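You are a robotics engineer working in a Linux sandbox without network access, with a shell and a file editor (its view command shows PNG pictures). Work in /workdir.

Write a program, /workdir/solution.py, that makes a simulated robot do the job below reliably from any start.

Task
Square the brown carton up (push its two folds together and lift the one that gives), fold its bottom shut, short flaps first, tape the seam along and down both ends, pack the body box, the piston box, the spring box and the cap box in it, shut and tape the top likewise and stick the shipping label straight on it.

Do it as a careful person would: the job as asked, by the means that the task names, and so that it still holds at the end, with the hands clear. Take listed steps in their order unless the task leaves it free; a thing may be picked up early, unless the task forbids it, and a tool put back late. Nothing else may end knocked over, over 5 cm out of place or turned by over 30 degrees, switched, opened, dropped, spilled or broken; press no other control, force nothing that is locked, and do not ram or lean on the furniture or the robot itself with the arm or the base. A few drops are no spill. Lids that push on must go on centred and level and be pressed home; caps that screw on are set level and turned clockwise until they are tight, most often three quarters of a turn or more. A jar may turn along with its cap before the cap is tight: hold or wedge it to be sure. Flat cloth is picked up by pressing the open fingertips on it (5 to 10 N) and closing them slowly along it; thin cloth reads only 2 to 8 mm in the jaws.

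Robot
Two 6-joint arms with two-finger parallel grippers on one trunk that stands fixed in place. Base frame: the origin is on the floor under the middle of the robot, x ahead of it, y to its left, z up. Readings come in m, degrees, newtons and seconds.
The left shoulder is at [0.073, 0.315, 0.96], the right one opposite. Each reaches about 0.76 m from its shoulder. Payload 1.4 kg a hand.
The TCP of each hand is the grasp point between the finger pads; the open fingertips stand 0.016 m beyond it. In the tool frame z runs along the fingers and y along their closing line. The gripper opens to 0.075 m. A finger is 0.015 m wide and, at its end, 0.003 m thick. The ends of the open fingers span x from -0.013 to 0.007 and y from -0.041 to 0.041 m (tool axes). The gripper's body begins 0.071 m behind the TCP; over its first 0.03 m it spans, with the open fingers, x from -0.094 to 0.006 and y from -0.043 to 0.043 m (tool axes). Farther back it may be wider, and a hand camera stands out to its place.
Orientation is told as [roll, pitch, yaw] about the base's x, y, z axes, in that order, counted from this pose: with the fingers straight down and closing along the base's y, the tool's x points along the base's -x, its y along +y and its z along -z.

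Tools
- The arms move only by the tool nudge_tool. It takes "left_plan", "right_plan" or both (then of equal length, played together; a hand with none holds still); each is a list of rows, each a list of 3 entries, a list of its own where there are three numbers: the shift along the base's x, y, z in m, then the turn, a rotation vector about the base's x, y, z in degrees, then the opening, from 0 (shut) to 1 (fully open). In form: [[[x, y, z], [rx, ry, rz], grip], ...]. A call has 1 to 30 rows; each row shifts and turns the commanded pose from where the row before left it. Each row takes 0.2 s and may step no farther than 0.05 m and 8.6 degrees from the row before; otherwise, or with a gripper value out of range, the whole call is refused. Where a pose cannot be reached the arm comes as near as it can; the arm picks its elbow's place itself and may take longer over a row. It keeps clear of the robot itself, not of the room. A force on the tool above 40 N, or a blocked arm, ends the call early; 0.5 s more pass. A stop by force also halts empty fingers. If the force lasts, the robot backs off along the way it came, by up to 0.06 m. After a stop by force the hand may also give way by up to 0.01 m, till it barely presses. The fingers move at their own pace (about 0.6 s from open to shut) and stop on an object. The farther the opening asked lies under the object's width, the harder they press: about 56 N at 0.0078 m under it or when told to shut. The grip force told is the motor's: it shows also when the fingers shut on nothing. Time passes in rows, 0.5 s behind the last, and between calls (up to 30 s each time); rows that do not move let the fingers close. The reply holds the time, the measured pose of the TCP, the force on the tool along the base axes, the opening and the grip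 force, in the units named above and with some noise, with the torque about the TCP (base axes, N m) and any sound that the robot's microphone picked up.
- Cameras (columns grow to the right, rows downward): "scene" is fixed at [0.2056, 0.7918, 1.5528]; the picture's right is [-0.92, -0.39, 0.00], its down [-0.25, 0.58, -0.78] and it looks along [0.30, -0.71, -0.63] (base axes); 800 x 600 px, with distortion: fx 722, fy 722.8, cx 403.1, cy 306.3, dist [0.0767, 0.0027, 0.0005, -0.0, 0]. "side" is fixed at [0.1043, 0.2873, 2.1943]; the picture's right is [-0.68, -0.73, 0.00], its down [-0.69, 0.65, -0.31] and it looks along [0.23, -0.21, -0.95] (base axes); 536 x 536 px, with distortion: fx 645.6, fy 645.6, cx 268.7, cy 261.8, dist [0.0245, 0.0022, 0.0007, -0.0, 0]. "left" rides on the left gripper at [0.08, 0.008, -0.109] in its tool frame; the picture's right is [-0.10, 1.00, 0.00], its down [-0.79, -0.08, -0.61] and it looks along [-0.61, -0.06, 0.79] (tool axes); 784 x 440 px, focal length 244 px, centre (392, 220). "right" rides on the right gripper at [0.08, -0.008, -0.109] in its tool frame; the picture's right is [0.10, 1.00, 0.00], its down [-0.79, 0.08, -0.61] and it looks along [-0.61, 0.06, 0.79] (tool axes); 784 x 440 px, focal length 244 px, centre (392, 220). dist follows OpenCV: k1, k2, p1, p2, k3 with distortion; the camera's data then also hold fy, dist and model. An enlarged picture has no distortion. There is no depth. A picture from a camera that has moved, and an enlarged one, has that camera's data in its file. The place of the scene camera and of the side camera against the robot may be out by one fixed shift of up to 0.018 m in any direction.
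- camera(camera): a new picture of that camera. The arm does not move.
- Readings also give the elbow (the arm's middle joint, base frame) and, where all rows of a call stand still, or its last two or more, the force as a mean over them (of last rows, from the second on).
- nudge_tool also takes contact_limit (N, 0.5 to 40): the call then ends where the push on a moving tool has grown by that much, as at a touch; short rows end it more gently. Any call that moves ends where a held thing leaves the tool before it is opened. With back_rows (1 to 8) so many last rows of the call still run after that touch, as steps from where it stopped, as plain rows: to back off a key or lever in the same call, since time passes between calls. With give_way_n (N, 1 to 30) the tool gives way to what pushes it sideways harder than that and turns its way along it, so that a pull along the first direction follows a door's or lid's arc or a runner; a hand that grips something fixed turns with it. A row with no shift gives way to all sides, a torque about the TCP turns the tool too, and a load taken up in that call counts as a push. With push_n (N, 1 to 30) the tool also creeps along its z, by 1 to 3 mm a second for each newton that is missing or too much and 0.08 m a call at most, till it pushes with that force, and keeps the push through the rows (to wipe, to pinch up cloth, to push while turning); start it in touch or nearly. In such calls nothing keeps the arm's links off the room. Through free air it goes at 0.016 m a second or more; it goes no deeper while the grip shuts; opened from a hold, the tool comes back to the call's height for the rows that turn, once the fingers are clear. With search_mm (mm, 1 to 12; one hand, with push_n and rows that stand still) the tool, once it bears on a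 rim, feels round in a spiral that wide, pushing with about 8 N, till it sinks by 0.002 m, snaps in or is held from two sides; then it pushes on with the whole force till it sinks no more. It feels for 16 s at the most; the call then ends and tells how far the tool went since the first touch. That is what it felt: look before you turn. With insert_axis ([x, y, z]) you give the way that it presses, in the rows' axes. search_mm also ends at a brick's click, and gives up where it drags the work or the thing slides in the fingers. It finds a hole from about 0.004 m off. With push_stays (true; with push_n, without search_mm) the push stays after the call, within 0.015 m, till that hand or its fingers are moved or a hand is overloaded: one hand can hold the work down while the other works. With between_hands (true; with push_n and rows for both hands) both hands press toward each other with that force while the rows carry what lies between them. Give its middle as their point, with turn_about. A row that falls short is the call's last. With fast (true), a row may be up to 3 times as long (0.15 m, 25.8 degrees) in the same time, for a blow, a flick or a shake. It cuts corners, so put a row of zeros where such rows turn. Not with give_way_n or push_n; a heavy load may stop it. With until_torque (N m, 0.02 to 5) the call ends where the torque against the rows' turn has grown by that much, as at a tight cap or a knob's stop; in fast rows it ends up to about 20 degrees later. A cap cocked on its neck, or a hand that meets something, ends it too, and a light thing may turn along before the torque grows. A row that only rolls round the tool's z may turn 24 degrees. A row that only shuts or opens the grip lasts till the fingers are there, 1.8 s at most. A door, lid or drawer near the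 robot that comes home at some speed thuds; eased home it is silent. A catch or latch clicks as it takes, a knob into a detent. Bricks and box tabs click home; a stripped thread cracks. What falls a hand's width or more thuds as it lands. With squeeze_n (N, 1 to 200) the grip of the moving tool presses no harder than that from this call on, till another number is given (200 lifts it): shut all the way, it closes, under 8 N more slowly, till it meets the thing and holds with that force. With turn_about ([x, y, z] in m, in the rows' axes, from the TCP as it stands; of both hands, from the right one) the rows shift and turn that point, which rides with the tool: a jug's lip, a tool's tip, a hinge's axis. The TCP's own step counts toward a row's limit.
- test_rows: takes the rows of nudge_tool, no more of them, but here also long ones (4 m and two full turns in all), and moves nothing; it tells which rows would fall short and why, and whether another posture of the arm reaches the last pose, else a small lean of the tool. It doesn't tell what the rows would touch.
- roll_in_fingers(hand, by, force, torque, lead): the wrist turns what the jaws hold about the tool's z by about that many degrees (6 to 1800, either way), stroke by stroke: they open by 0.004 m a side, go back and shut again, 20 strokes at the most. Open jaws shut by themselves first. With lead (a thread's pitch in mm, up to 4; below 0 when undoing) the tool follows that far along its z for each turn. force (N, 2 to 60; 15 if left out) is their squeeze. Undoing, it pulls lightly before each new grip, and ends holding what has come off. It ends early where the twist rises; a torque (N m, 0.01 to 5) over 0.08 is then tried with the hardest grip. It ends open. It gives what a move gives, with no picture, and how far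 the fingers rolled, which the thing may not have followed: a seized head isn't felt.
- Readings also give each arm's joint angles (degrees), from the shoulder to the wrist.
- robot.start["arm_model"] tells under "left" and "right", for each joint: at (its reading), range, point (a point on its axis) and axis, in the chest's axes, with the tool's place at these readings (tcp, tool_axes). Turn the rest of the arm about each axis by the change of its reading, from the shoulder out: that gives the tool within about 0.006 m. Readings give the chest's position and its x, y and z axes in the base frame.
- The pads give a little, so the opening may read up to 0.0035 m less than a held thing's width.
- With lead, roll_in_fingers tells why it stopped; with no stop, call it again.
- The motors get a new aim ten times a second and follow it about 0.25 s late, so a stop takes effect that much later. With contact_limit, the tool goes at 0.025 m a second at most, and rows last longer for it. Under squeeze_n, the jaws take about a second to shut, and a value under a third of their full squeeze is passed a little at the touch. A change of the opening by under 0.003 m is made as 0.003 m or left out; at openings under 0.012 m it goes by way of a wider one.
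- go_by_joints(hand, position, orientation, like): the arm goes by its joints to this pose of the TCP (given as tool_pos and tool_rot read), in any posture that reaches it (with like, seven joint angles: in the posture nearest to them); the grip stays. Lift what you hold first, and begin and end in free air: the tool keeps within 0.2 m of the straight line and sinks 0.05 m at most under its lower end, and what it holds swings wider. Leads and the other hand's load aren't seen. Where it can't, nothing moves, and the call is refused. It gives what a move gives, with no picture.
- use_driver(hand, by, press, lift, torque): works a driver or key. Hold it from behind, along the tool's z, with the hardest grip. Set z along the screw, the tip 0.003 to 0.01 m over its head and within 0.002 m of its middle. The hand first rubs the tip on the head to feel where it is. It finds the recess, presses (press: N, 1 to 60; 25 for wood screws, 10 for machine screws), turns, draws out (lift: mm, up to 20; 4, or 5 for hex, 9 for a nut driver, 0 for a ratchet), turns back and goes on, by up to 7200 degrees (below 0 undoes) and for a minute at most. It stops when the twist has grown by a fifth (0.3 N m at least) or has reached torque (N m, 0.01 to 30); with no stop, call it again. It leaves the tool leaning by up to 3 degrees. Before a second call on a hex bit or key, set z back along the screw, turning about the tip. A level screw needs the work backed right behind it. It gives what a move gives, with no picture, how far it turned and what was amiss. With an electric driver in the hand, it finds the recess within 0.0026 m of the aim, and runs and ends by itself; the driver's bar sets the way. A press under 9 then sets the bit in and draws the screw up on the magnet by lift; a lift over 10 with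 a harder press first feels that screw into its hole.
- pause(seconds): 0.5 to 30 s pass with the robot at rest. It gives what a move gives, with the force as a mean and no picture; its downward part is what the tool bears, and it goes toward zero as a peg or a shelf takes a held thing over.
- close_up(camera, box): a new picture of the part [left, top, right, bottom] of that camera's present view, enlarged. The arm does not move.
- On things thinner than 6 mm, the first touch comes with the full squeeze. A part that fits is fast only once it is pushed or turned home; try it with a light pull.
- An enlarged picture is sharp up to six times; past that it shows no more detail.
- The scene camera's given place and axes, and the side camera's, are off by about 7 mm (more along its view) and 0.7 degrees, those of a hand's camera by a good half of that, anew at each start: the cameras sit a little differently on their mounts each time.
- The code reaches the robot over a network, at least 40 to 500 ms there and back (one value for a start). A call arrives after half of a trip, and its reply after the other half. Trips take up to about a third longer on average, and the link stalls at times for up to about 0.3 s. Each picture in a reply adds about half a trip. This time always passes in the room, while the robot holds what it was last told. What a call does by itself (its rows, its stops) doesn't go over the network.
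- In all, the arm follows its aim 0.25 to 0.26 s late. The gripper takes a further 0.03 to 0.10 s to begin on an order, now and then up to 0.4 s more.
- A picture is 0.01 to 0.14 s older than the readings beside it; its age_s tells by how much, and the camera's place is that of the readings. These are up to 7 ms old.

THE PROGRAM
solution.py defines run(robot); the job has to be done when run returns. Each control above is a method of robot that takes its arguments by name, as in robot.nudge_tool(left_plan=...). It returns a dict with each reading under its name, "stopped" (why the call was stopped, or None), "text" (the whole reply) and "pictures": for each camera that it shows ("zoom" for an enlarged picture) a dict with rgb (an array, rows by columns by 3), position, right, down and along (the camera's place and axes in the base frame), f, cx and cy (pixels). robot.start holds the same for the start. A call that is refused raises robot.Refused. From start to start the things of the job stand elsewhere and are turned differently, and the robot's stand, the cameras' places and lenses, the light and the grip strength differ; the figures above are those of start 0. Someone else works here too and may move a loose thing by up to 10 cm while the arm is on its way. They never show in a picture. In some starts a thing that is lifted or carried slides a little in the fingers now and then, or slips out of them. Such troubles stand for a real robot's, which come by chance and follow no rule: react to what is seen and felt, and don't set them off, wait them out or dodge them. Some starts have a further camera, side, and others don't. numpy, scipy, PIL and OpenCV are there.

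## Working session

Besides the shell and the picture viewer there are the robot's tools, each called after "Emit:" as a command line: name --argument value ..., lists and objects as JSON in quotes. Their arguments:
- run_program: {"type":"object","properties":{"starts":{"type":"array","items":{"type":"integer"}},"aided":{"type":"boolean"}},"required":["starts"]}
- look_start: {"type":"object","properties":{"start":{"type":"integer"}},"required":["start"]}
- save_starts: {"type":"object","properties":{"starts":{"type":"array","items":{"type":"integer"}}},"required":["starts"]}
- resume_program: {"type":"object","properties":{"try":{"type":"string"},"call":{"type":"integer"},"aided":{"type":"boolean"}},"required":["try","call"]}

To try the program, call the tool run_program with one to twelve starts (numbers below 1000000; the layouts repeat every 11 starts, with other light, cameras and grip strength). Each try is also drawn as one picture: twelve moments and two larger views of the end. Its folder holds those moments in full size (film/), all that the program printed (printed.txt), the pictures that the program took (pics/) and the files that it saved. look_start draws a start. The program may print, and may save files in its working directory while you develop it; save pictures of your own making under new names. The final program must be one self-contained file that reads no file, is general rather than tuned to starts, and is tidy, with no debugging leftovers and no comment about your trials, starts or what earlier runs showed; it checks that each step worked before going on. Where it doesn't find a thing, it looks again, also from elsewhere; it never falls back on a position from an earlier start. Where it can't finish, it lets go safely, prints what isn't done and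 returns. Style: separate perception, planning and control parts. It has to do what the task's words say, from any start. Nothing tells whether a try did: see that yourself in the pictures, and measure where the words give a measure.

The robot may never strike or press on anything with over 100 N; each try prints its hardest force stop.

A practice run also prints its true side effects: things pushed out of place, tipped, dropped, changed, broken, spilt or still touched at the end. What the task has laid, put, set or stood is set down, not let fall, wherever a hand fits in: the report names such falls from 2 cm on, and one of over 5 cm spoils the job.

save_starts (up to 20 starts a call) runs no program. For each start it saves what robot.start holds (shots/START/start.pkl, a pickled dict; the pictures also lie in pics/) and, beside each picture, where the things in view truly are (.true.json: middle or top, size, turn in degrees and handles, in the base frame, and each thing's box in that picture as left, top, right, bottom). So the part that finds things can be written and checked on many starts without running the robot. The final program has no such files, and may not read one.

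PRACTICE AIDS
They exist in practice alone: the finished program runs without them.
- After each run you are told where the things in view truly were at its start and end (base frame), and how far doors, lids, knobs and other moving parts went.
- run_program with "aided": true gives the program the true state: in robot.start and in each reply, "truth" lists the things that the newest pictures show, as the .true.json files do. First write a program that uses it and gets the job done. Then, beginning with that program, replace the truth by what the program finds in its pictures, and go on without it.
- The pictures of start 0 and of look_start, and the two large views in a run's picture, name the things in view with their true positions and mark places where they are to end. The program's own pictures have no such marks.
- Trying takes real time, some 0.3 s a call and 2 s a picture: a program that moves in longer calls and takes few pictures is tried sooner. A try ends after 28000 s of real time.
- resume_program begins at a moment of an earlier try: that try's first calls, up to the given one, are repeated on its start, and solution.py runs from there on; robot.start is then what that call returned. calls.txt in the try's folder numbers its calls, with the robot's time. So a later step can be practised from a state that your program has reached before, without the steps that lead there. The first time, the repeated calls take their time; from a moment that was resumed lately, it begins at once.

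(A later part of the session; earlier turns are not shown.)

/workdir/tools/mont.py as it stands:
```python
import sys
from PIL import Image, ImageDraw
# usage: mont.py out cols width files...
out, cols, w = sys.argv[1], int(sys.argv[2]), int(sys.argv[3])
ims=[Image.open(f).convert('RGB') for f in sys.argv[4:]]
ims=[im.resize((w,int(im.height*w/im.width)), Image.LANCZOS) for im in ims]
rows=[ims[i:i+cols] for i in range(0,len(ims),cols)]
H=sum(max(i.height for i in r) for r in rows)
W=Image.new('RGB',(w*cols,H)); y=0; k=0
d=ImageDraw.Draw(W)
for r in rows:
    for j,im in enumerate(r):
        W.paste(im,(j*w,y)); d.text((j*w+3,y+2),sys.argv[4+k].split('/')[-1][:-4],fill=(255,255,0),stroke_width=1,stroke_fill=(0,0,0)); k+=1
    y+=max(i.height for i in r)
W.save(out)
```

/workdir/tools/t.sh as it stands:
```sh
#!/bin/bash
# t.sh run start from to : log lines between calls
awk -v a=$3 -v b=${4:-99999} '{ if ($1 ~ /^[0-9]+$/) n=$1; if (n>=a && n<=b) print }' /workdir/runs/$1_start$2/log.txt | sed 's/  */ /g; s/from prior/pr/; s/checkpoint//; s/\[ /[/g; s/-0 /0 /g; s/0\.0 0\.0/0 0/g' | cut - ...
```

View /workdir/tmp/m.png

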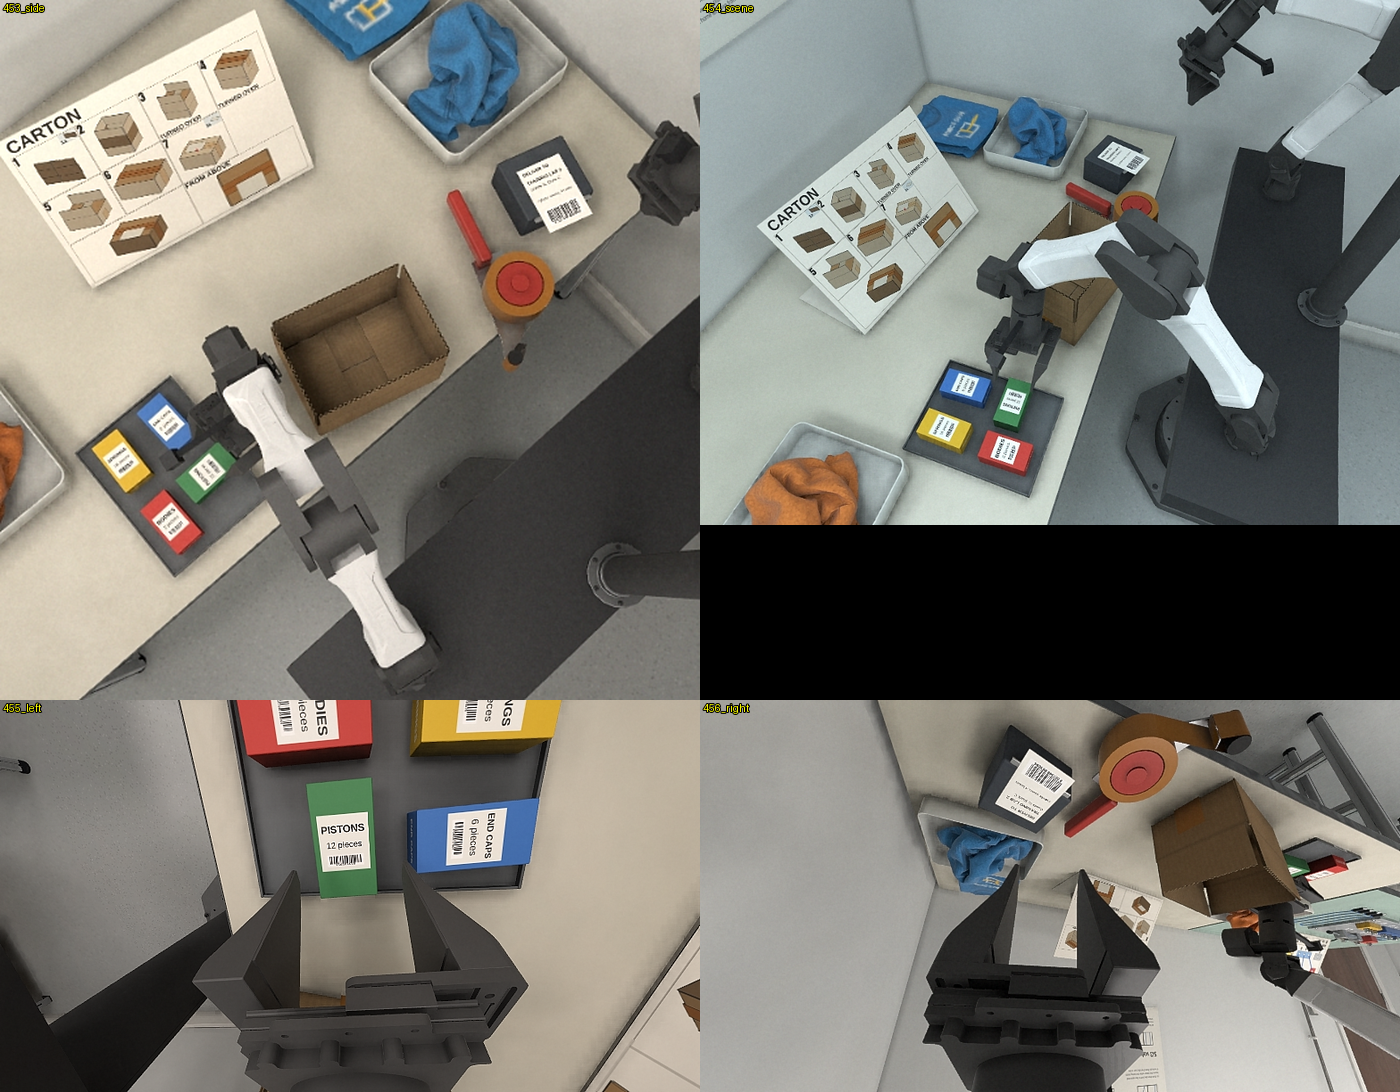

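```bash
cd /workdir && python3 tools/mont.py tmp/m.png 2 600 runs/068_start27/pics/47[5678]_*.png
```

```text
(no output)
```

View /workdir/tmp/m.png

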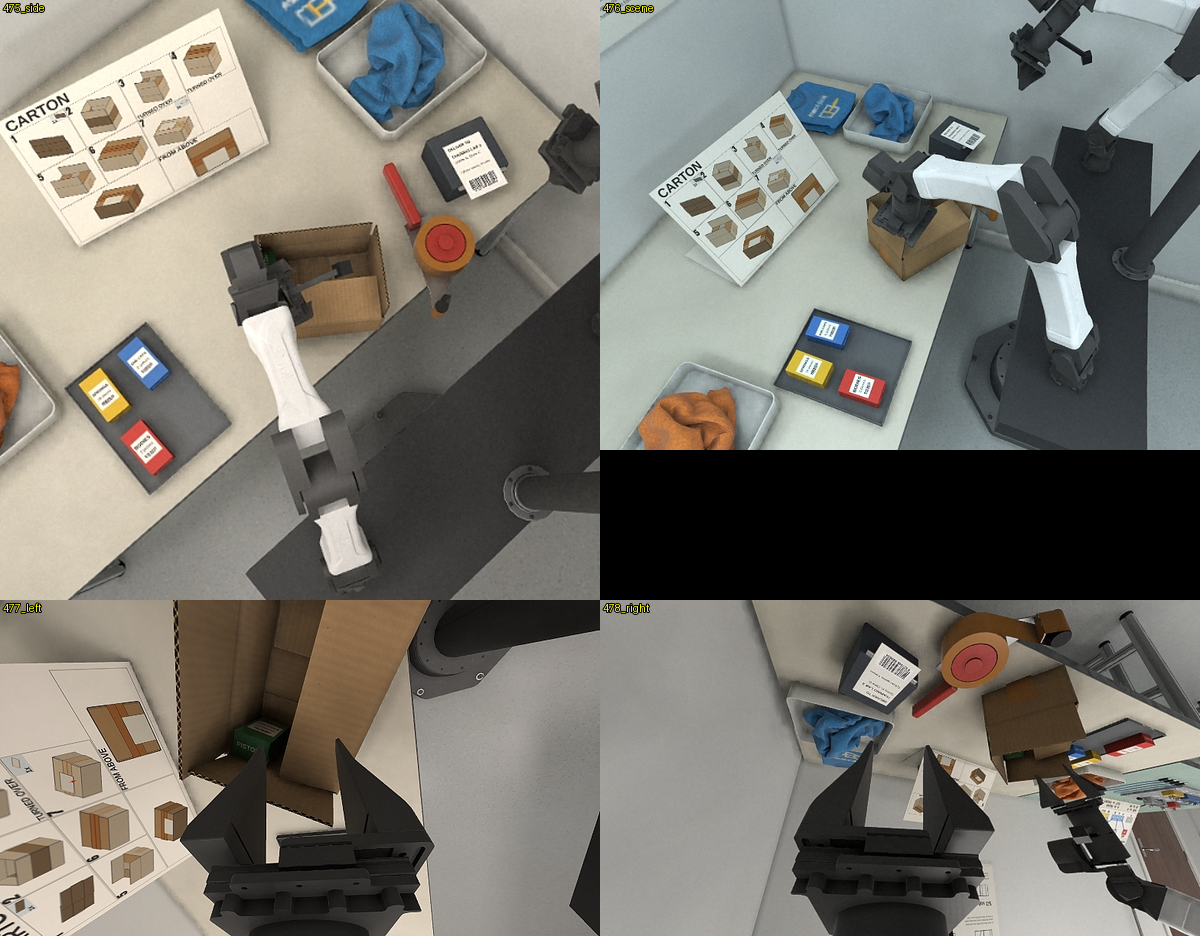

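```bash
cd /workdir; grep -l "held thing left" runs/*/log.txt | tr '\n' ' '; grep -h "held thing left" runs/*/log.txt | cut -c1-260
```

```text
runs/028_start5/log.txt runs/049_start5/log.txt runs/068_start32/log.txt    !! STOP 159 stopped in row 3 (left hand): the held thing left the tool; the commanded pose is now the measured one ['stopped in row 3 (left hand): the held thing left the tool; the commanded pose is now the measured one']
   !! STOP 415 stopped in row 5 (left hand): the held thing left the tool; the commanded pose is now the measured one ['stopped in row 5 (left hand): the held thing left the tool; the commanded pose is now the measured one']
   !! STOP 703 stopped in row 5 (right hand): the held thing left the tool; the commanded pose is now the measured one ['stopped in row 5 (right hand): the held thing left the tool; the commanded pose is now the measured one']
```

```bash
cd /workdir && tools/t.sh 068 29 205 245; grep -n "plan fold\|plan flap" runs/068_start*/log.txt | sed 's/runs.068_start//; s/log.txt:[0-9]*: *//; s/  */ /g' | cut -c1-150
```

```text
205 carry_by t433 R 460 124 966 e 0 1 3/1 0 0 F 0 0 3 w3
206 set_grip t435 R 460 124 966 e 0 1 3/1 0 0 F 0 0 0 w42
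207 carry_by t437 R 420 122 995 e 3 1 6/1 -1 0 F 1 1 1 w42
208 withdraw t438 R 397 119 1005 e 1 0 3/0 0 0 F 0 2 0 w42
 see 212 carton 0.54/0.93/0.93/0.30 (siscleri) at [0.475 0.007 0.864] h104 pr [35. -13.] 14.2 open 78/79 ERR 2.2 -1.0 0.0 | -0 0 0.0
==  up call 212
 cpu 31.359
 plan fold [67.28 34.05 -0.83 0.44 58.59 33.66 13.22 -0.11] 0.207
213 approach t451 L 438 157 964 e 1 0 -5/0 0 0 F 1 0 1 w60 | R 510 -141 974 e 0 0 1/0 0 0 F -3 1 0 w60
 see 217 carton 0.95 (siscleri) at [0.474 0.006 0.864] h104 pr [-1. -1.] 0.0 open 78/78 ERR 0.9 -2.1 0.0 | -0 0 0.0
218 reach_fl t454 L 443 137 966 e 3 1 -3/0 0 0 F 0 0 1 w60 | R 506 -125 969 e 0 -2 -2/0 0 0 F -2 0 0 w60
219 settle t456 L 442 136 965 e 1 0 -3/0 0 0 F 1 0 0 w60
220 settle t457 L 440 135 968 e -1 -1 -0/0 0 0 F 0 1 0 w60
221 bend t458 L 439 122 968 e -4 -2 -2/0 1 0 F -3 1 1 w60 | R 502 -112 969 e -1 0 -2/0 0 0 F 2 -1 1 w60
 goal 4 fold 4.0 shift 0 strength 0.9 low [1, 2]
222 bend t459 L 442 105 968 e -5 -6 -2/-1 1 -1 F -2 0 0 w60 | R 495 -94 972 e -6 6 -1/1 1 1 F 2 -1 0 w60
 goal 16.0 fold 20.0 shift 0 strength 0.828 low [0, -2]
223 bend t460 L 444 86 964 e -7 -6 -7/0 2 -1 F -2 0 -1 w60 | R 491 -78 966 e -6 7 -3/1 1 1 F 0 -1 -1 w60
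 goal 32.0 fold 35.0 shift 0 strength 0.774 low [5, 1]
224 bend t461 L 445 70 962 e -11 -5 -7/-1 2 -1 F -4 1 0 w60 | R 492 -68 964 e 0 -2 -5/-1 0 0 F 2 0 0 w60
 goal 47.0 fold 48.0 shift 0 strength 0.756 low [0, 4]
225 bend t462 L 447 61 959 e -12 -4 0/-1 3 0 F -2 2 3 w60 | R 490 -55 953 e 1 -1 -9/-2 1 0 F 1 -2 0 w60
 goal 60.0 fold 61.0 shift 0 strength 0.738 low [-4, 4]
226 bend t463 L 449 53 957 e -11 -9 12/-3 2 -1 F -4 3 8 w60 | R 486 -50 939 e -1 -6 -11/-2 1 -1 F -1 -1 1 w60
 goal 73.0 fold 72.0 shift 0 strength 0.756 low [-11, 5]
227 bend t464 L 449 53 953 e -10 -11 20/-5 2 -1 F -2 2 10 w60 | R 484 -50 923 e -1 -12 -15/-4 2 -1 F -2 -3 0 w60
 goal 84.0 fold 81.0 shift 0 strength 0.81 low [-9, 7]
228 bend t465 L 450 54 949 e -9 -10 24/-5 2 0 F -3 3 12 w60 | R 484 -48 914 e 0 -15 -14/-4 2 -1 F 0 -2 2 w60
 goal 93.0 fold 87.0 shift 0 strength 0.918 low [-7, 5]
229 bend t466 L 450 54 946 e -10 -10 26/-6 3 0 F -2 4 12 w60 | R 484 -48 913 e 1 -16 -6/-3 1 -2 F -1 -3 5 w60
 goal 99.0 fold 88.0 shift 0 strength 1.116 low [-6, 5]
230 bend t467 L 450 54 945 e -9 -10 26/-5 3 0 F -3 3 13 w60 | R 484 -48 913 e 1 -17 -5/-3 1 -2 F -2 -3 5 w60
 goal 100.0 fold 88.0 shift 0 strength 1.332 low [-5, 5]
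231 bend t468 L 450 54 944 e -9 -9 25/-5 3 0 F -2 3 14 w60 | R 484 -48 913 e 1 -17 -6/-3 1 -2 F -3 -3 7 w60
 goal 100.0 fold 88.0 shift 0 strength 1.548 low [-5, 5]
232 bend t469 L 450 55 943 e -9 -9 23/-5 3 0 F -1 3 15 w60 | R 484 -48 913 e 1 -17 -5/-3 1 -2 F -1 -4 8 w60
 goal 100.0 fold 88.0 shift 0 strength 1.764 low [-4, 5]
233 bend t470 L 450 55 941 e -9 -8 22/-5 3 0 F -1 2 14 w60 | R 485 -48 912 e 1 -17 -6/-3 1 -2 F -1 -2 10 w60
 goal 100.0 fold 87.0 shift 0 strength 1.998 low [-4, 5]
234 bend t471 L 449 55 940 e -10 -8 20/-5 3 1 F 2 0 14 w60 | R 484 -48 913 e 1 -17 -7/-3 1 -2 F -2 -3 8 w60
 goal 99.0 fold 87.0 shift 0 strength 2.214 low [-3, 5]
235 bend t475 L 449 56 939 e -10 -7 18/-4 4 1 F 2 2 15 w60 | R 485 -48 912 e 1 -17 -7/-4 1 -2 F -2 -3 8 w60
 goal 99.0 fold 88.0 shift 0 strength 2.412 low [-2, 5]
236 bend t479 L 448 58 933 e -11 -6 14/-4 5 1 F 1 0 16 w60 | R 481 -53 887 e -2 -22 -32/-6 3 -2 F 0 -2 6 w60
 goal 100.0 fold 102.0 shift 0 strength 2.376 low [1, 2]
237 bend t484 L 425 98 860 e -34 35 -46/9 11 3 F -1 0 1 w60 | R 485 -71 867 e 1 -36 -34/-9 2 -2 F 0 -1 1 w60
 goal 114.0 fold 152.0 shift 0 strength 1.692 low [4, -1]
239 fold_sho t492 L 457 63 948 e -2 -1 -2/0 1 0 F 2 0 0 w60 | R 487 -53 948 e -1 -2 -5/-1 1 0 F 0 0 0 w60
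240 bend t494 L 448 65 908 e -13 9 -20/3 4 1 F -4 2 1 w60 | R 482 -51 917 e -5 -9 -14/-3 2 -1 F -2 -2 1 w60
 goal 90 fold 106.0 shift 0 strength 0.612 low [11, 8]
!! FAILED 240 the fingers miss the flap
22/plan flap carry [-0.004 57.653 0.033 0. -0.002 0.046 5.527] (0, 'left', 'back', -1) 0.193
22/plan flap carry [ 0.001 -33.132 0.03 -0.093 -0.004 0.049 3.12 0.078 -0.07 12. ] (270, 'right', 'back', 1) 1.088
22/plan flap carry [ 0.001 41.452 0.031 0.002 0.001 0.015 -0.376] (0, 'right', 'front', -1) 1.195
22/plan fold [65.25 33.22 0.2 0.34 67.35 32.34 -0.35 0.35] 0.34
22/plan flap carry [ -0.001 -43.336 0.03 -0.002 0.004 0.02 -0.264] (0, 'left', 'front', 1) 1.198
22/plan fold [ 57.06 -40.59 -53.79 5. 24. 9.3 0. 0.08 34.28] 0.275
27/plan flap carry [ 0.011 -55.653 0.032 -0.002 0.002 0.048 8.86 ] (0, 'right', 'back', 1) 0.477
27/plan fold [65.53 33.72 -0.64 0.41 66.08 33.15 0.55 -0.64] 0.335
27/plan flap carry [ 0.001 -38.003 0.03 0.006 -0.001 0.024 0.146] (0, 'left', 'front', 1) 1.197
27/plan fold [ 57. -36.07 -55.88 5.75 24. 8.77 -0. 0.07 38.65] 0.268
27/plan flap carry [ -0.017 -29.543 0.033 -0.013 -0.086 0.063 9.085] (180, 'right', 'left', 1) 1.15
27/plan fold [45. 18.17 -5.61 -0.34 63.62 48.47 0.78 0.17] -1.586
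29/plan flap carry [ 0.045 -55.878 0.034 -0.1 -0.14 0.019 40. ] (180, 'right', 'left', 1) -0.567
29/plan flap carry [ -0.003 -16.546 0.028 -0.054 -0.009 0.029 15.426 -0.007 -0.08 8.245] (135, 'right', 'left', -1) -0.006
29/plan flap carry [ 0.005 21.435 0.019 0.002 -0.007 0. -0.041 0.006 -0.042 7.329] (0, 'left', 'right', 1) 0.375
29/plan flap carry [-0.034 59.224 0.029 -0.085 -0.118 0.045 22.653] (180, 'right', 'right', -1) 0.98
29/plan fold [67.28 34.05 -0.83 0.44 58.59 33.66 13.22 -0.11] 0.207
32/plan flap carry [ 0.005 -56.394 0.034 -0.001 -0.014 0.048 -4.077] (0, 'right', 'back', 1) 0.861
32/plan fold [64.92 33.87 -0.98 0.38 65.11 33.07 0.49 -0.17] 0.325
32/plan flap carry [ -0.001 -42.15 0.03 -0.002 0.017 0.023 -0.898] (0, 'left', 'front', 1) 1.197
32/plan fold [ 56.81 -36.46 -53.41 5.2 24. 8.34 -0. 0.08 37.98] 0.272
32/plan flap carry [ -0.004 -31.183 0.034 -0.023 0. 0.059 24.134] (180, 'right', 'left', 1) 1.145
32/plan fold [45.35 37.39 -3.88 0.38 68. 36.63 0.4 -0.22] 0.38
32/plan flap carry [ 0.005 -33.196 0.032 0.005 0.019 0. 2.993] (180, 'left', 'front', 1) 1.187
32/plan fold [ 64.71 -44.4 -24.7 5. 24. -0.15 0. 0.06 31.59] -0.145
```

```bash
cd /workdir && for s in 22 27 29 32; do echo == $s; grep " see .* carton" runs/068_start$s/log.txt | sed 's/.*see \([0-9]*\).* at \(\[[^]]*\]\) \(h[-0-9]*\).*open \([0-9/]*\).*/\1:\4/' | tr '\n' ' '; echo; done; tools/t.sh 068 29 148 204 | cut -c1-150
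```

```text
== 22
101:2/2 107:2/2 114:2/2 120:2/2 142:2/2 146:26/26 152:92/92 158:92/92 165:92/93 176:89/89 181:89/90 195:88/88 200:88/88 230:88/88 236:88/88 250:88/87 256:88/88 274:90/88 287:90/88 292:90/88 307:90/88 
== 27
103:2/2 109:2/2 116:2/2 122:2/2 129:2/2 134:2/2 155:2/2 159:26/25 165:92/92 171:92/92 178:92/92 192:90/90 197:90/89 230:90/89 236:90/90 249:89/90 255:89/90 272:89/90 285:89/90 290:89/90 305:89/90 356:89/90 362:89/90 378:89/90 385:89/90 397:89/90 450:89/90 495:89/90 541:89/90 589:89/90 594:89/90 
== 29
102:2/2 108:2/2 115:2/2 120:2/2 127:2/2 132:2/2 155:2/2 159:25/25 165:92/93 171:92/93 176:92/92 190:92/92 197:92/92 212:78/79 217:78/78 
== 32
100:2/2 105:2/2 112:2/2 118:2/2 125:2/2 131:2/2 154:2/2 158:26/25 164:92/93 170:92/92 177:92/93 190:90/90 195:90/90 227:90/90 233:90/91 244:89/89 250:89/90 267:90/90 280:90/90 285:90/90 300:90/90 352:90/90 358:90/90 376:90/90 383:90/90 400:90/90 446:90/90 497:90/90 546:90/90 594:90/90 599:90/90 629:90/90 635:90/90 648:90/90 654:90/90 673:90/90 688:90/90 693:90/90 708:90/90 
148 feel_dow t303 L 363 -1 758 e -1 0 1/0 0 0 F -1 1 1 w0
149 feel_dow t304 L 364 -2 758 e -2 -1 3/0 0 0 F -2 2 3 w0
150 feel_dow t306 L 364 -2 758 e -3 -1 4/0 0 0 F -3 2 4 w0
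151 feel_dow t307 L 366 -2 758 e -3 -1 6/0 0 0 F -3 2 4 w0
152 feel_dow t309 L 369 -3 758 e -2 -2 8/0 0 0 F -3 1 6 w0
 ledge 0.003
153 pin_blan t311 L 367 -3 756 e -2 0 -2/0 1 0 F -2 1 11 w0
 see 155 carton 0.97 (sisc) at [0.499 0.015 0.742] h-93 pr [12. -4.] 0.5 open 2/2 ERR -0.2 -0.7 0.2 | -0 0 -0.3
156 open_bla t313 R 460 -203 767 e -6 5 2/2 2 0 F -3 -5 3 w75
157 lift_fol t316 R 472 -191 827 e -1 2 -1/1 0 0 F 2 -4 -2 w75
 see 159 carton 0.53/0.95 (sisc) at [0.499 0.021 0.742] h-91 pr [1. 6.] 1.9 open 25/25 ERR -0.0 -0.2 0.2 | 0.1 -0.0 -0.1
160 lift_fol t324 R 496 15 859 e 0 3 4/1 0 0 F -4 -2 3 w75
162 open_bla t340 R 487 -113 909 e -2 0 -3/0 0 0 F 1 1 0 w75
 see 165 carton 0.92/0.49/0.33 (siscri) at [0.5 0.022 0.819] h-90 pr [1. 1.] 0.8 open 92/93 ERR 0.1 -2.0 0.2 | -0.1 -0.1 -0.1
166 push t344 L 369 -2 759 e 2 0 3/0 0 0 F -1 1 0 w0
167 open_bla t346 L 349 -3 821 e -1 1 -2/0 0 0 F 1 -2 0 w0 | R 488 -127 951 e 0 1 -1/0 0 0 F -2 0 0 w75
 see 171 carton 0.93 (siscleri) at [0.5 0.022 0.819] h-91 pr [-0. -0.] 0.1 open 92/93 ERR -0.0 -2.2 0.3 | -0.1 -0.1 -0.2
==  square call 171
 cpu 4.088
 plan flap carry [0.045 -55.878 0.034 -0.1 -0.14 0.019 40. ] (180, 'right', 'left', 1) -0.567
 plan flap carry [-0.003 -16.546 0.028 -0.054 -0.009 0.029 15.426 -0.007 -0.08 8.245] (135, 'right', 'left', -1) -0.006
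 plan flap carry [0.005 21.435 0.019 0.002 -0.007 0. -0.041 0.006 -0.042 7.329] (0, 'left', 'right', 1) 0.375
172 go t375 L 331 -81 849 e 0 0 -1/0 0 0 F 0 -1 1 w41 | R 300 -360 1032 e 0 0 2/0 0 0 F 1 0 0 w75
 see 176 carton 0.88 (siscleri) at [0.5 0.022 0.819] h-90 pr [-0. 0.] 0.3 open 92/92 ERR -0.2 -2.0 0.3 | -0.1 -0.1 0.1
177 carry_by t379 L 382 -79 827 e -1 3 -3/0 0 0 F -1 0 1 w41
178 settle t380 L 384 -81 829 e 1 0 -1/0 0 0 F -1 2 1 w41
179 set_grip t382 L 384 -81 829 e 1 1 -1/1 0 0 F 0 2 -1 w3
 flap grip 0.003
180 carry_by t386 L 355 -44 835 e 4 -3 4/-1 -1 0 F 0 0 0 w3
181 settle t387 L 353 -42 835 e 2 -1 4/-1 -1 0 F 1 -2 -1 w3
182 settle t388 L 351 -40 832 e 0 0 1/0 0 0 F 0 0 -1 w3
183 carry_by t389 L 351 -40 829 e 0 1 0/0 0 0 F -1 0 2 w3
184 set_grip t391 L 350 -39 826 e -1 1 -3/0 0 0 F 0 -1 0 w42
185 carry_by t392 L 313 -12 847 e 0 2 -1/0 0 0 F 0 0 0 w42
186 withdraw t394 L 295 0 856 e 2 0 -1/0 0 0 F 2 -2 -1 w42
 see 190 carton 0.98 (siscleri) at [0.504 -0.019 0.819] h-124 pr [-1. 1.] 0.8 open 92/92 ERR -0.4 -1.5 0.2 | -0.0 0.1 0.3
 plan flap carry [-0.034 59.224 0.029 -0.085 -0.118 0.045 22.653] (180, 'right', 'right', -1) 0.98
192 go t412 L 301 359 1028 e 1 -1 -2/0 0 0 F 0 0 -2 w42 | R 341 -33 846 e -1 -2 -0/-1 0 0 F 0 0 1 w75
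193 travel t414 R 341 -34 845 e -1 -2 -1/-1 0 0 F 1 0 1 w41
 see 197 carton 0.97 (siscleri) at [0.506 -0.019 0.819] h-124 pr [1. 0.] 0.2 open 92/92 ERR 0.8 -1.3 0.3 | -0.0 -0 0
198 carry_by t417 R 363 -52 799 e -1 -2 -1/-1 0 0 F -1 -1 1 w41
199 settle t418 R 364 -50 797 e 0 0 -2/0 0 0 F -1 0 1 w41
200 settle t419 R 363 -50 797 e -1 0 -2/0 0 0 F 0 1 0 w41
201 settle t420 R 365 -50 801 e 1 0 2/0 0 0 F 2 2 -2 w41
202 set_grip t422 R 365 -50 801 e 1 -1 2/0 0 0 F 0 1 0 w3
 flap grip 0.003
204 carry_by t431 R 461 122 996 e 1 -1 2/0 0 0 F 0 -1 -1 w3
```

```bash
cd /workdir && CUT=200 tools/t.sh 068 32 626 705 | grep -v settle | sed 's/goal/g/; s/fold /f /; s/shift/sh/; s/strength/s/'
```

```text
630 go t1316 L 370 116 941 e 0 -1 -2/0 0 0 F 0 0 0 w60 | R 301 -358 1032 e 1 2 2/0 -1 0 F 1 0 1 w60
631 travel t1318 L 370 118 939 e 0 0 -4/0 0 0 F 0 0 0 w41
 see 635 carton 0.85 (siscleri) at [0.434 0.054 0.792] h76 pr [1. -3.] 0.5 open 90/90 kb=90/84 fb=90/85 lt=80/0 rt=80/2 ERR 0.1 -3.0 2.0 | -0.3 -0.3 -0.2
636 carry_by t1323 L 363 89 896 e 1 0 -1/0 0 0 F 0 0 0 w41
637 set_grip t1325 L 363 89 894 e 0 0 -4/0 0 0 F 1 0 2 w2
 flap grip 0.003
638 carry_by t1331 L 526 -38 895 e -1 2 -4/1 1 0 F 0 1 -1 w2
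641 carry_by t1335 L 523 -40 894 e -3 0 -2/0 1 0 F 1 -1 0 w2
642 set_grip t1337 L 525 -42 895 e -2 -2 -1/0 0 0 F 1 -1 0 w42
643 carry_by t1339 L 504 -31 941 e 2 -3 2/-1 -1 0 F 1 -1 0 w42
644 withdraw t1341 L 491 -24 962 e 1 -3 2/0 -1 0 F 3 -2 1 w42
 see 648 carton 0.80 (siscleri) at [0.571 0.023 0.792] h153 pr [-3. 1.] 0.1 open 90/90 kb=90/84 fb=90/84 lt=80/4 rt=80/3 ERR -0.4 -1.6 1.6 | 0.1 -0.1 -0.2
==  turned1 call 648
 plan f [64.71 -44.4 -24.7 5. 24. -0.15 0. 0.06 31.59] -0.145
649 approach t1354 L 622 133 879 e 0 -1 -0/0 0 0 F 2 1 1 w42 | R 503 -113 897 e -1 -1 -1/0 0 0 F -1 0 -1 w74
650 travel t1356 L 621 133 876 e -1 -1 -3/0 1 0 F -2 -1 -1 w0
 see 654 carton 0.86 (siscleri) at [0.571 0.024 0.792] h153 pr [-0. 1.] 0.2 open 90/90 kb=90/84 fb=90/84 lt=80/10 rt=80/6 ERR -0.7 -1.3 2.2 | -0.2 0.1 -0.4
655 reach_fl t1361 L 613 115 876 e 0 -1 -4/0 0 0 F 3 0 0 w0 | R 512 -93 898 e 0 1 -1/0 0 0 F -3 -1 0 w74
657 bend t1363 L 608 106 881 e 0 1 1/0 0 0 F 3 1 0 w0 | R 519 -80 899 e 1 2 0/0 0 0 F -4 -2 0 w74
 g 4 f 4.0 sh 1 s 0.9 low [0]
658 bend t1365 L 607 104 881 e -1 -1 1/0 0 0 F 5 4 0 w0 | R 526 -68 898 e 2 2 1/1 0 1 F -5 -5 0 w74
 g 16.0 f 16.0 sh 1 s 0.9 low [-1]
659 bend t1366 L 608 104 881 e 0 -1 1/0 0 0 F 2 5 0 w0 | R 531 -63 897 e 0 -3 4/1 0 1 F -7 -7 4 w74
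 g 28.0 f 20.0 sh 3 s 1.044 low [-2]
660 bend t1367 L 608 105 881 e 1 -1 1/0 0 0 F 1 6 0 w0 | R 532 -62 896 e 0 -5 7/1 0 0 F -7 -10 4 w74
 g 32.0 f 20.0 sh 4 s 1.26 low [-3]
661 bend t1368 L 608 104 881 e 1 -1 1/1 0 0 F 4 5 1 w0 | R 533 -60 897 e 0 -4 8/1 0 0 F -5 -9 6 w74
 g 32.0 f 20.0 sh 4 s 1.476 low [-3]
662 bend t1370 L 608 104 881 e 0 -2 1/1 0 0 F 4 6 1 w0 | R 533 -59 896 e 1 -3 9/1 0 0 F -6 -11 8 w74
 g 32.0 f 20.0 sh 4 s 1.692 low [-3]
663 bend t1371 L 607 103 881 e 0 -2 1/0 0 0 F 5 8 1 w0 | R 534 -58 896 e 2 -1 9/1 0 0 F -4 -11 10 w74
 g 32.0 f 22.0 sh 4 s 1.872 low [-3]
664 bend t1372 L 607 102 881 e -1 -3 1/1 0 0 F 5 10 2 w0 | R 534 -57 895 e 1 -1 10/1 0 0 F -7 -12 7 w74
 g 34.0 f 22.0 sh 4 s 2.088 low [-3]
665 bend t1376 L 606 102 880 e -2 -4 0/1 0 0 F 6 9 4 w0 | R 537 -52 893 e 4 4 9/1 -1 1 F -5 -9 5 w74
 g 34.0 f 26.0 sh 4 s 2.232 low [-4]
666 bend t1381 L 595 83 880 e -13 -23 0/0 2 -2 F 4 7 2 w0 | R 543 -31 879 e 9 23 -2/3 -3 1 F -4 -6 6 w75
 g 38.0 f 58.0 sh -19 s 1.872 low [-23]
667 bend t1382 L 596 85 882 e -12 -20 2/-1 2 -2 F -2 1 0 w0 | R 529 -50 830 e -4 7 -31/0 2 1 F -2 -1 6 w75
 g 70.0 f 98.0 sh -20 s 1.368 low [9]
668 push t1384 L 596 85 882 e 0 0 1/0 0 0 F 1 1 0 w0 | R 529 -47 828 e 0 2 -2/0 0 0 F -1 0 8 w75
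669 fold_lon t1386 L 595 83 885 e -1 -2 2/0 0 0 F 1 4 0 w0 | R 531 -43 834 e -2 -5 2/-1 0 0 F -6 -4 12 w55
670 fold_lon t1388 L 599 89 887 e 1 1 3/0 -1 0 F 0 0 1 w0 | R 532 -46 834 e 0 -3 -0/-1 0 0 F 1 0 10 w54
 see 673 carton 0.83 (siscle) at [0.56 0.005 0.792] h153 pr [-11. -19.] 0.2 open 90/90 kb=90/85 fb=90/84 ft=20/90 lt=82/11 rt=82/7 ERR -0.2 -2.3 -0.8 | -2.0 0.8 0.1
674 fold_lon t1392 L 601 95 908 e -1 -1 0/0 0 0 F 2 0 0 w0
675 bend t1393 L 597 86 909 e -1 0 1/0 0 0 F 3 1 0 w0 | R 533 -44 834 e 1 2 -0/0 0 0 F -3 -1 10 w55
 g 4 f 4.0 sh 1 s 0.9 low [-1]
676 bend t1394 L 593 78 908 e 1 1 2/0 0 0 F 6 4 0 w0 | R 533 -43 834 e 1 3 0/0 0 0 F -4 -3 11 w55
 g 16.0 f 10.0 sh 0 s 1.008 low [-1]
677 bend t1395 L 590 71 907 e 1 1 3/0 0 0 F 4 6 1 w0 | R 533 -42 834 e 1 4 -0/0 0 0 F -5 -5 11 w55
 g 22.0 f 16.0 sh 0 s 1.116 low [-2]
678 bend t1397 L 589 69 903 e 3 3 2/0 0 1 F 4 6 2 w0 | R 533 -42 834 e 1 4 0/0 0 0 F -2 -4 13 w55
 g 28.0 f 18.0 sh 0 s 1.296 low [2]
679 bend t1398 L 589 68 901 e 4 5 -0/1 -1 1 F 3 8 3 w0 | R 533 -42 834 e 1 4 0/0 0 0 F -4 -6 14 w55
 g 30.0 f 18.0 sh -1 s 1.512 low [3]
680 bend t1399 L 589 66 902 e 5 5 -1/1 -1 1 F 4 8 4 w0 | R 533 -42 834 e 1 4 0/0 0 0 F -3 -6 14 w55
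 g 30.0 f 18.0 sh -2 s 1.728 low [2]
681 bend t1400 L 588 64 903 e 5 3 -0/0 -1 1 F 5 8 4 w0 | R 532 -41 834 e 1 4 -0/0 0 0 F -6 -8 14 w55
 g 30.0 f 18.0 sh -3 s 1.944 low [0]
682 bend t1402 L 587 62 904 e 4 2 1/0 -1 1 F 6 9 4 w0 | R 532 -41 833 e 1 4 -0/0 0 0 F -5 -9 14 w55
 g 30.0 f 18.0 sh -3 s 2.16 low [-1]
683 bend t1406 L 582 52 904 e -1 -8 2/0 0 0 F 6 7 3 w0 | R 532 -43 832 e 0 3 -2/-1 0 0 F -7 -10 14 w55
 g 30.0 f 26.0 sh -6 s 2.232 low [-4]
684 bend t1410 L 542 11 892 e -37 -41 -5/-1 4 -6 F 3 0 4 w0 | R 537 -35 833 e 5 11 -1/0 -1 1 F -4 -8 13 w55
 g 38.0 f 62.0 sh 4 s 1.8 low [-39]
685 bend t1412 L 539 18 846 e -36 -31 -23/0 7 -4 F -5 -3 10 w0 | R 537 -37 833 e 5 9 -0/0 -1 1 F -2 -2 8 w55
 g 74.0 f 94.0 sh 8 s 1.44 low [-36]
686 push t1413 L 537 15 846 e -2 -3 -0/0 0 0 F -2 0 13 w0 | R 537 -38 832 e 0 -1 -1/-1 0 0 F -2 -1 10 w55
 !! arms 686 0.01
 see 688 carton 0.82 (sisc) at [0.561 0.015 0.792] h154 pr [2. 11.] 1.4 open 90/90 kb=90/85 fb=90/83 ft=18/90 lt=90/11 rt=90/7 ERR -0.4 -0.4 2.2 | 0.1 -0.2 -0.6
690 fold_lon t1431 L 586 76 912 e -1 -1 8/0 -1 0 F -2 0 0 w0
 !! arms 690 0.018
 see 693 carton 0.75 (siscle) at [0.562 0.015 0.792] h155 pr [0. -1.] 0.6 open 90/90 kb=90/84 fb=90/83 ft=19/90 lt=87/11 rt=87/7 ERR -0.3 -0.8 2.1 | -0.1 -0.2 -0.0
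694 withdraw t1435 L 594 95 921 e -1 -1 2/0 0 0 F -3 0 0 w0
695 fold_lon t1439 L 523 75 928 e 0 1 -1/0 0 0 F 0 -1 0 w28
696 steer t1441 L 518 67 905 e 0 1 -2/0 1 0 F 1 0 0 w28
697 steer t1442 L 516 57 900 e 1 -1 1/0 0 0 F -1 0 0 w28
698 steer t1443 L 513 52 890 e 0 0 -1/0 0 0 F 2 0 3 w28
699 steer t1444 L 510 46 878 e -1 -1 -4/0 0 0 F 0 0 3 w28
700 steer t1446 L 508 44 868 e -1 0 -3/1 0 0 F 1 0 4 w28
701 steer t1447 L 507 43 857 e 0 3 -5/1 0 0 F 1 -2 4 w28
702 fold_lon t1449 L 505 44 854 e -2 4 -8/2 1 0 F 0 0 16 w28
703 push t1452 R 538 -38 836 e 1 0 4/0 0 0 F 1 0 -1 w54
 !! STOP 703 stopped in row 5 (right hand): the held thing left the tool; the commanded pose is now the measured one ['stopped in row 5 (right hand): the held thing left the tool; the commanded pose i
704 fold_lon t1453 R 535 -44 841 e 2 4 -4/0 0 0 F 2 2 0 w54
705 withdraw t1455 R 526 -60 875 e 2 6 -4/0 0 0 F 2 1 -2 w54
 see 708 carton 0.88 (siscri) at [0.565 0.013 0.792] h154 pr [4. -2.] 1.3 open 90/90 kb=90/84 fb=90/83 ft=7/92 ERR -1.1 -0.6 2.1 | 0.1 -0.2 -0.6
==  long1 call 708
```

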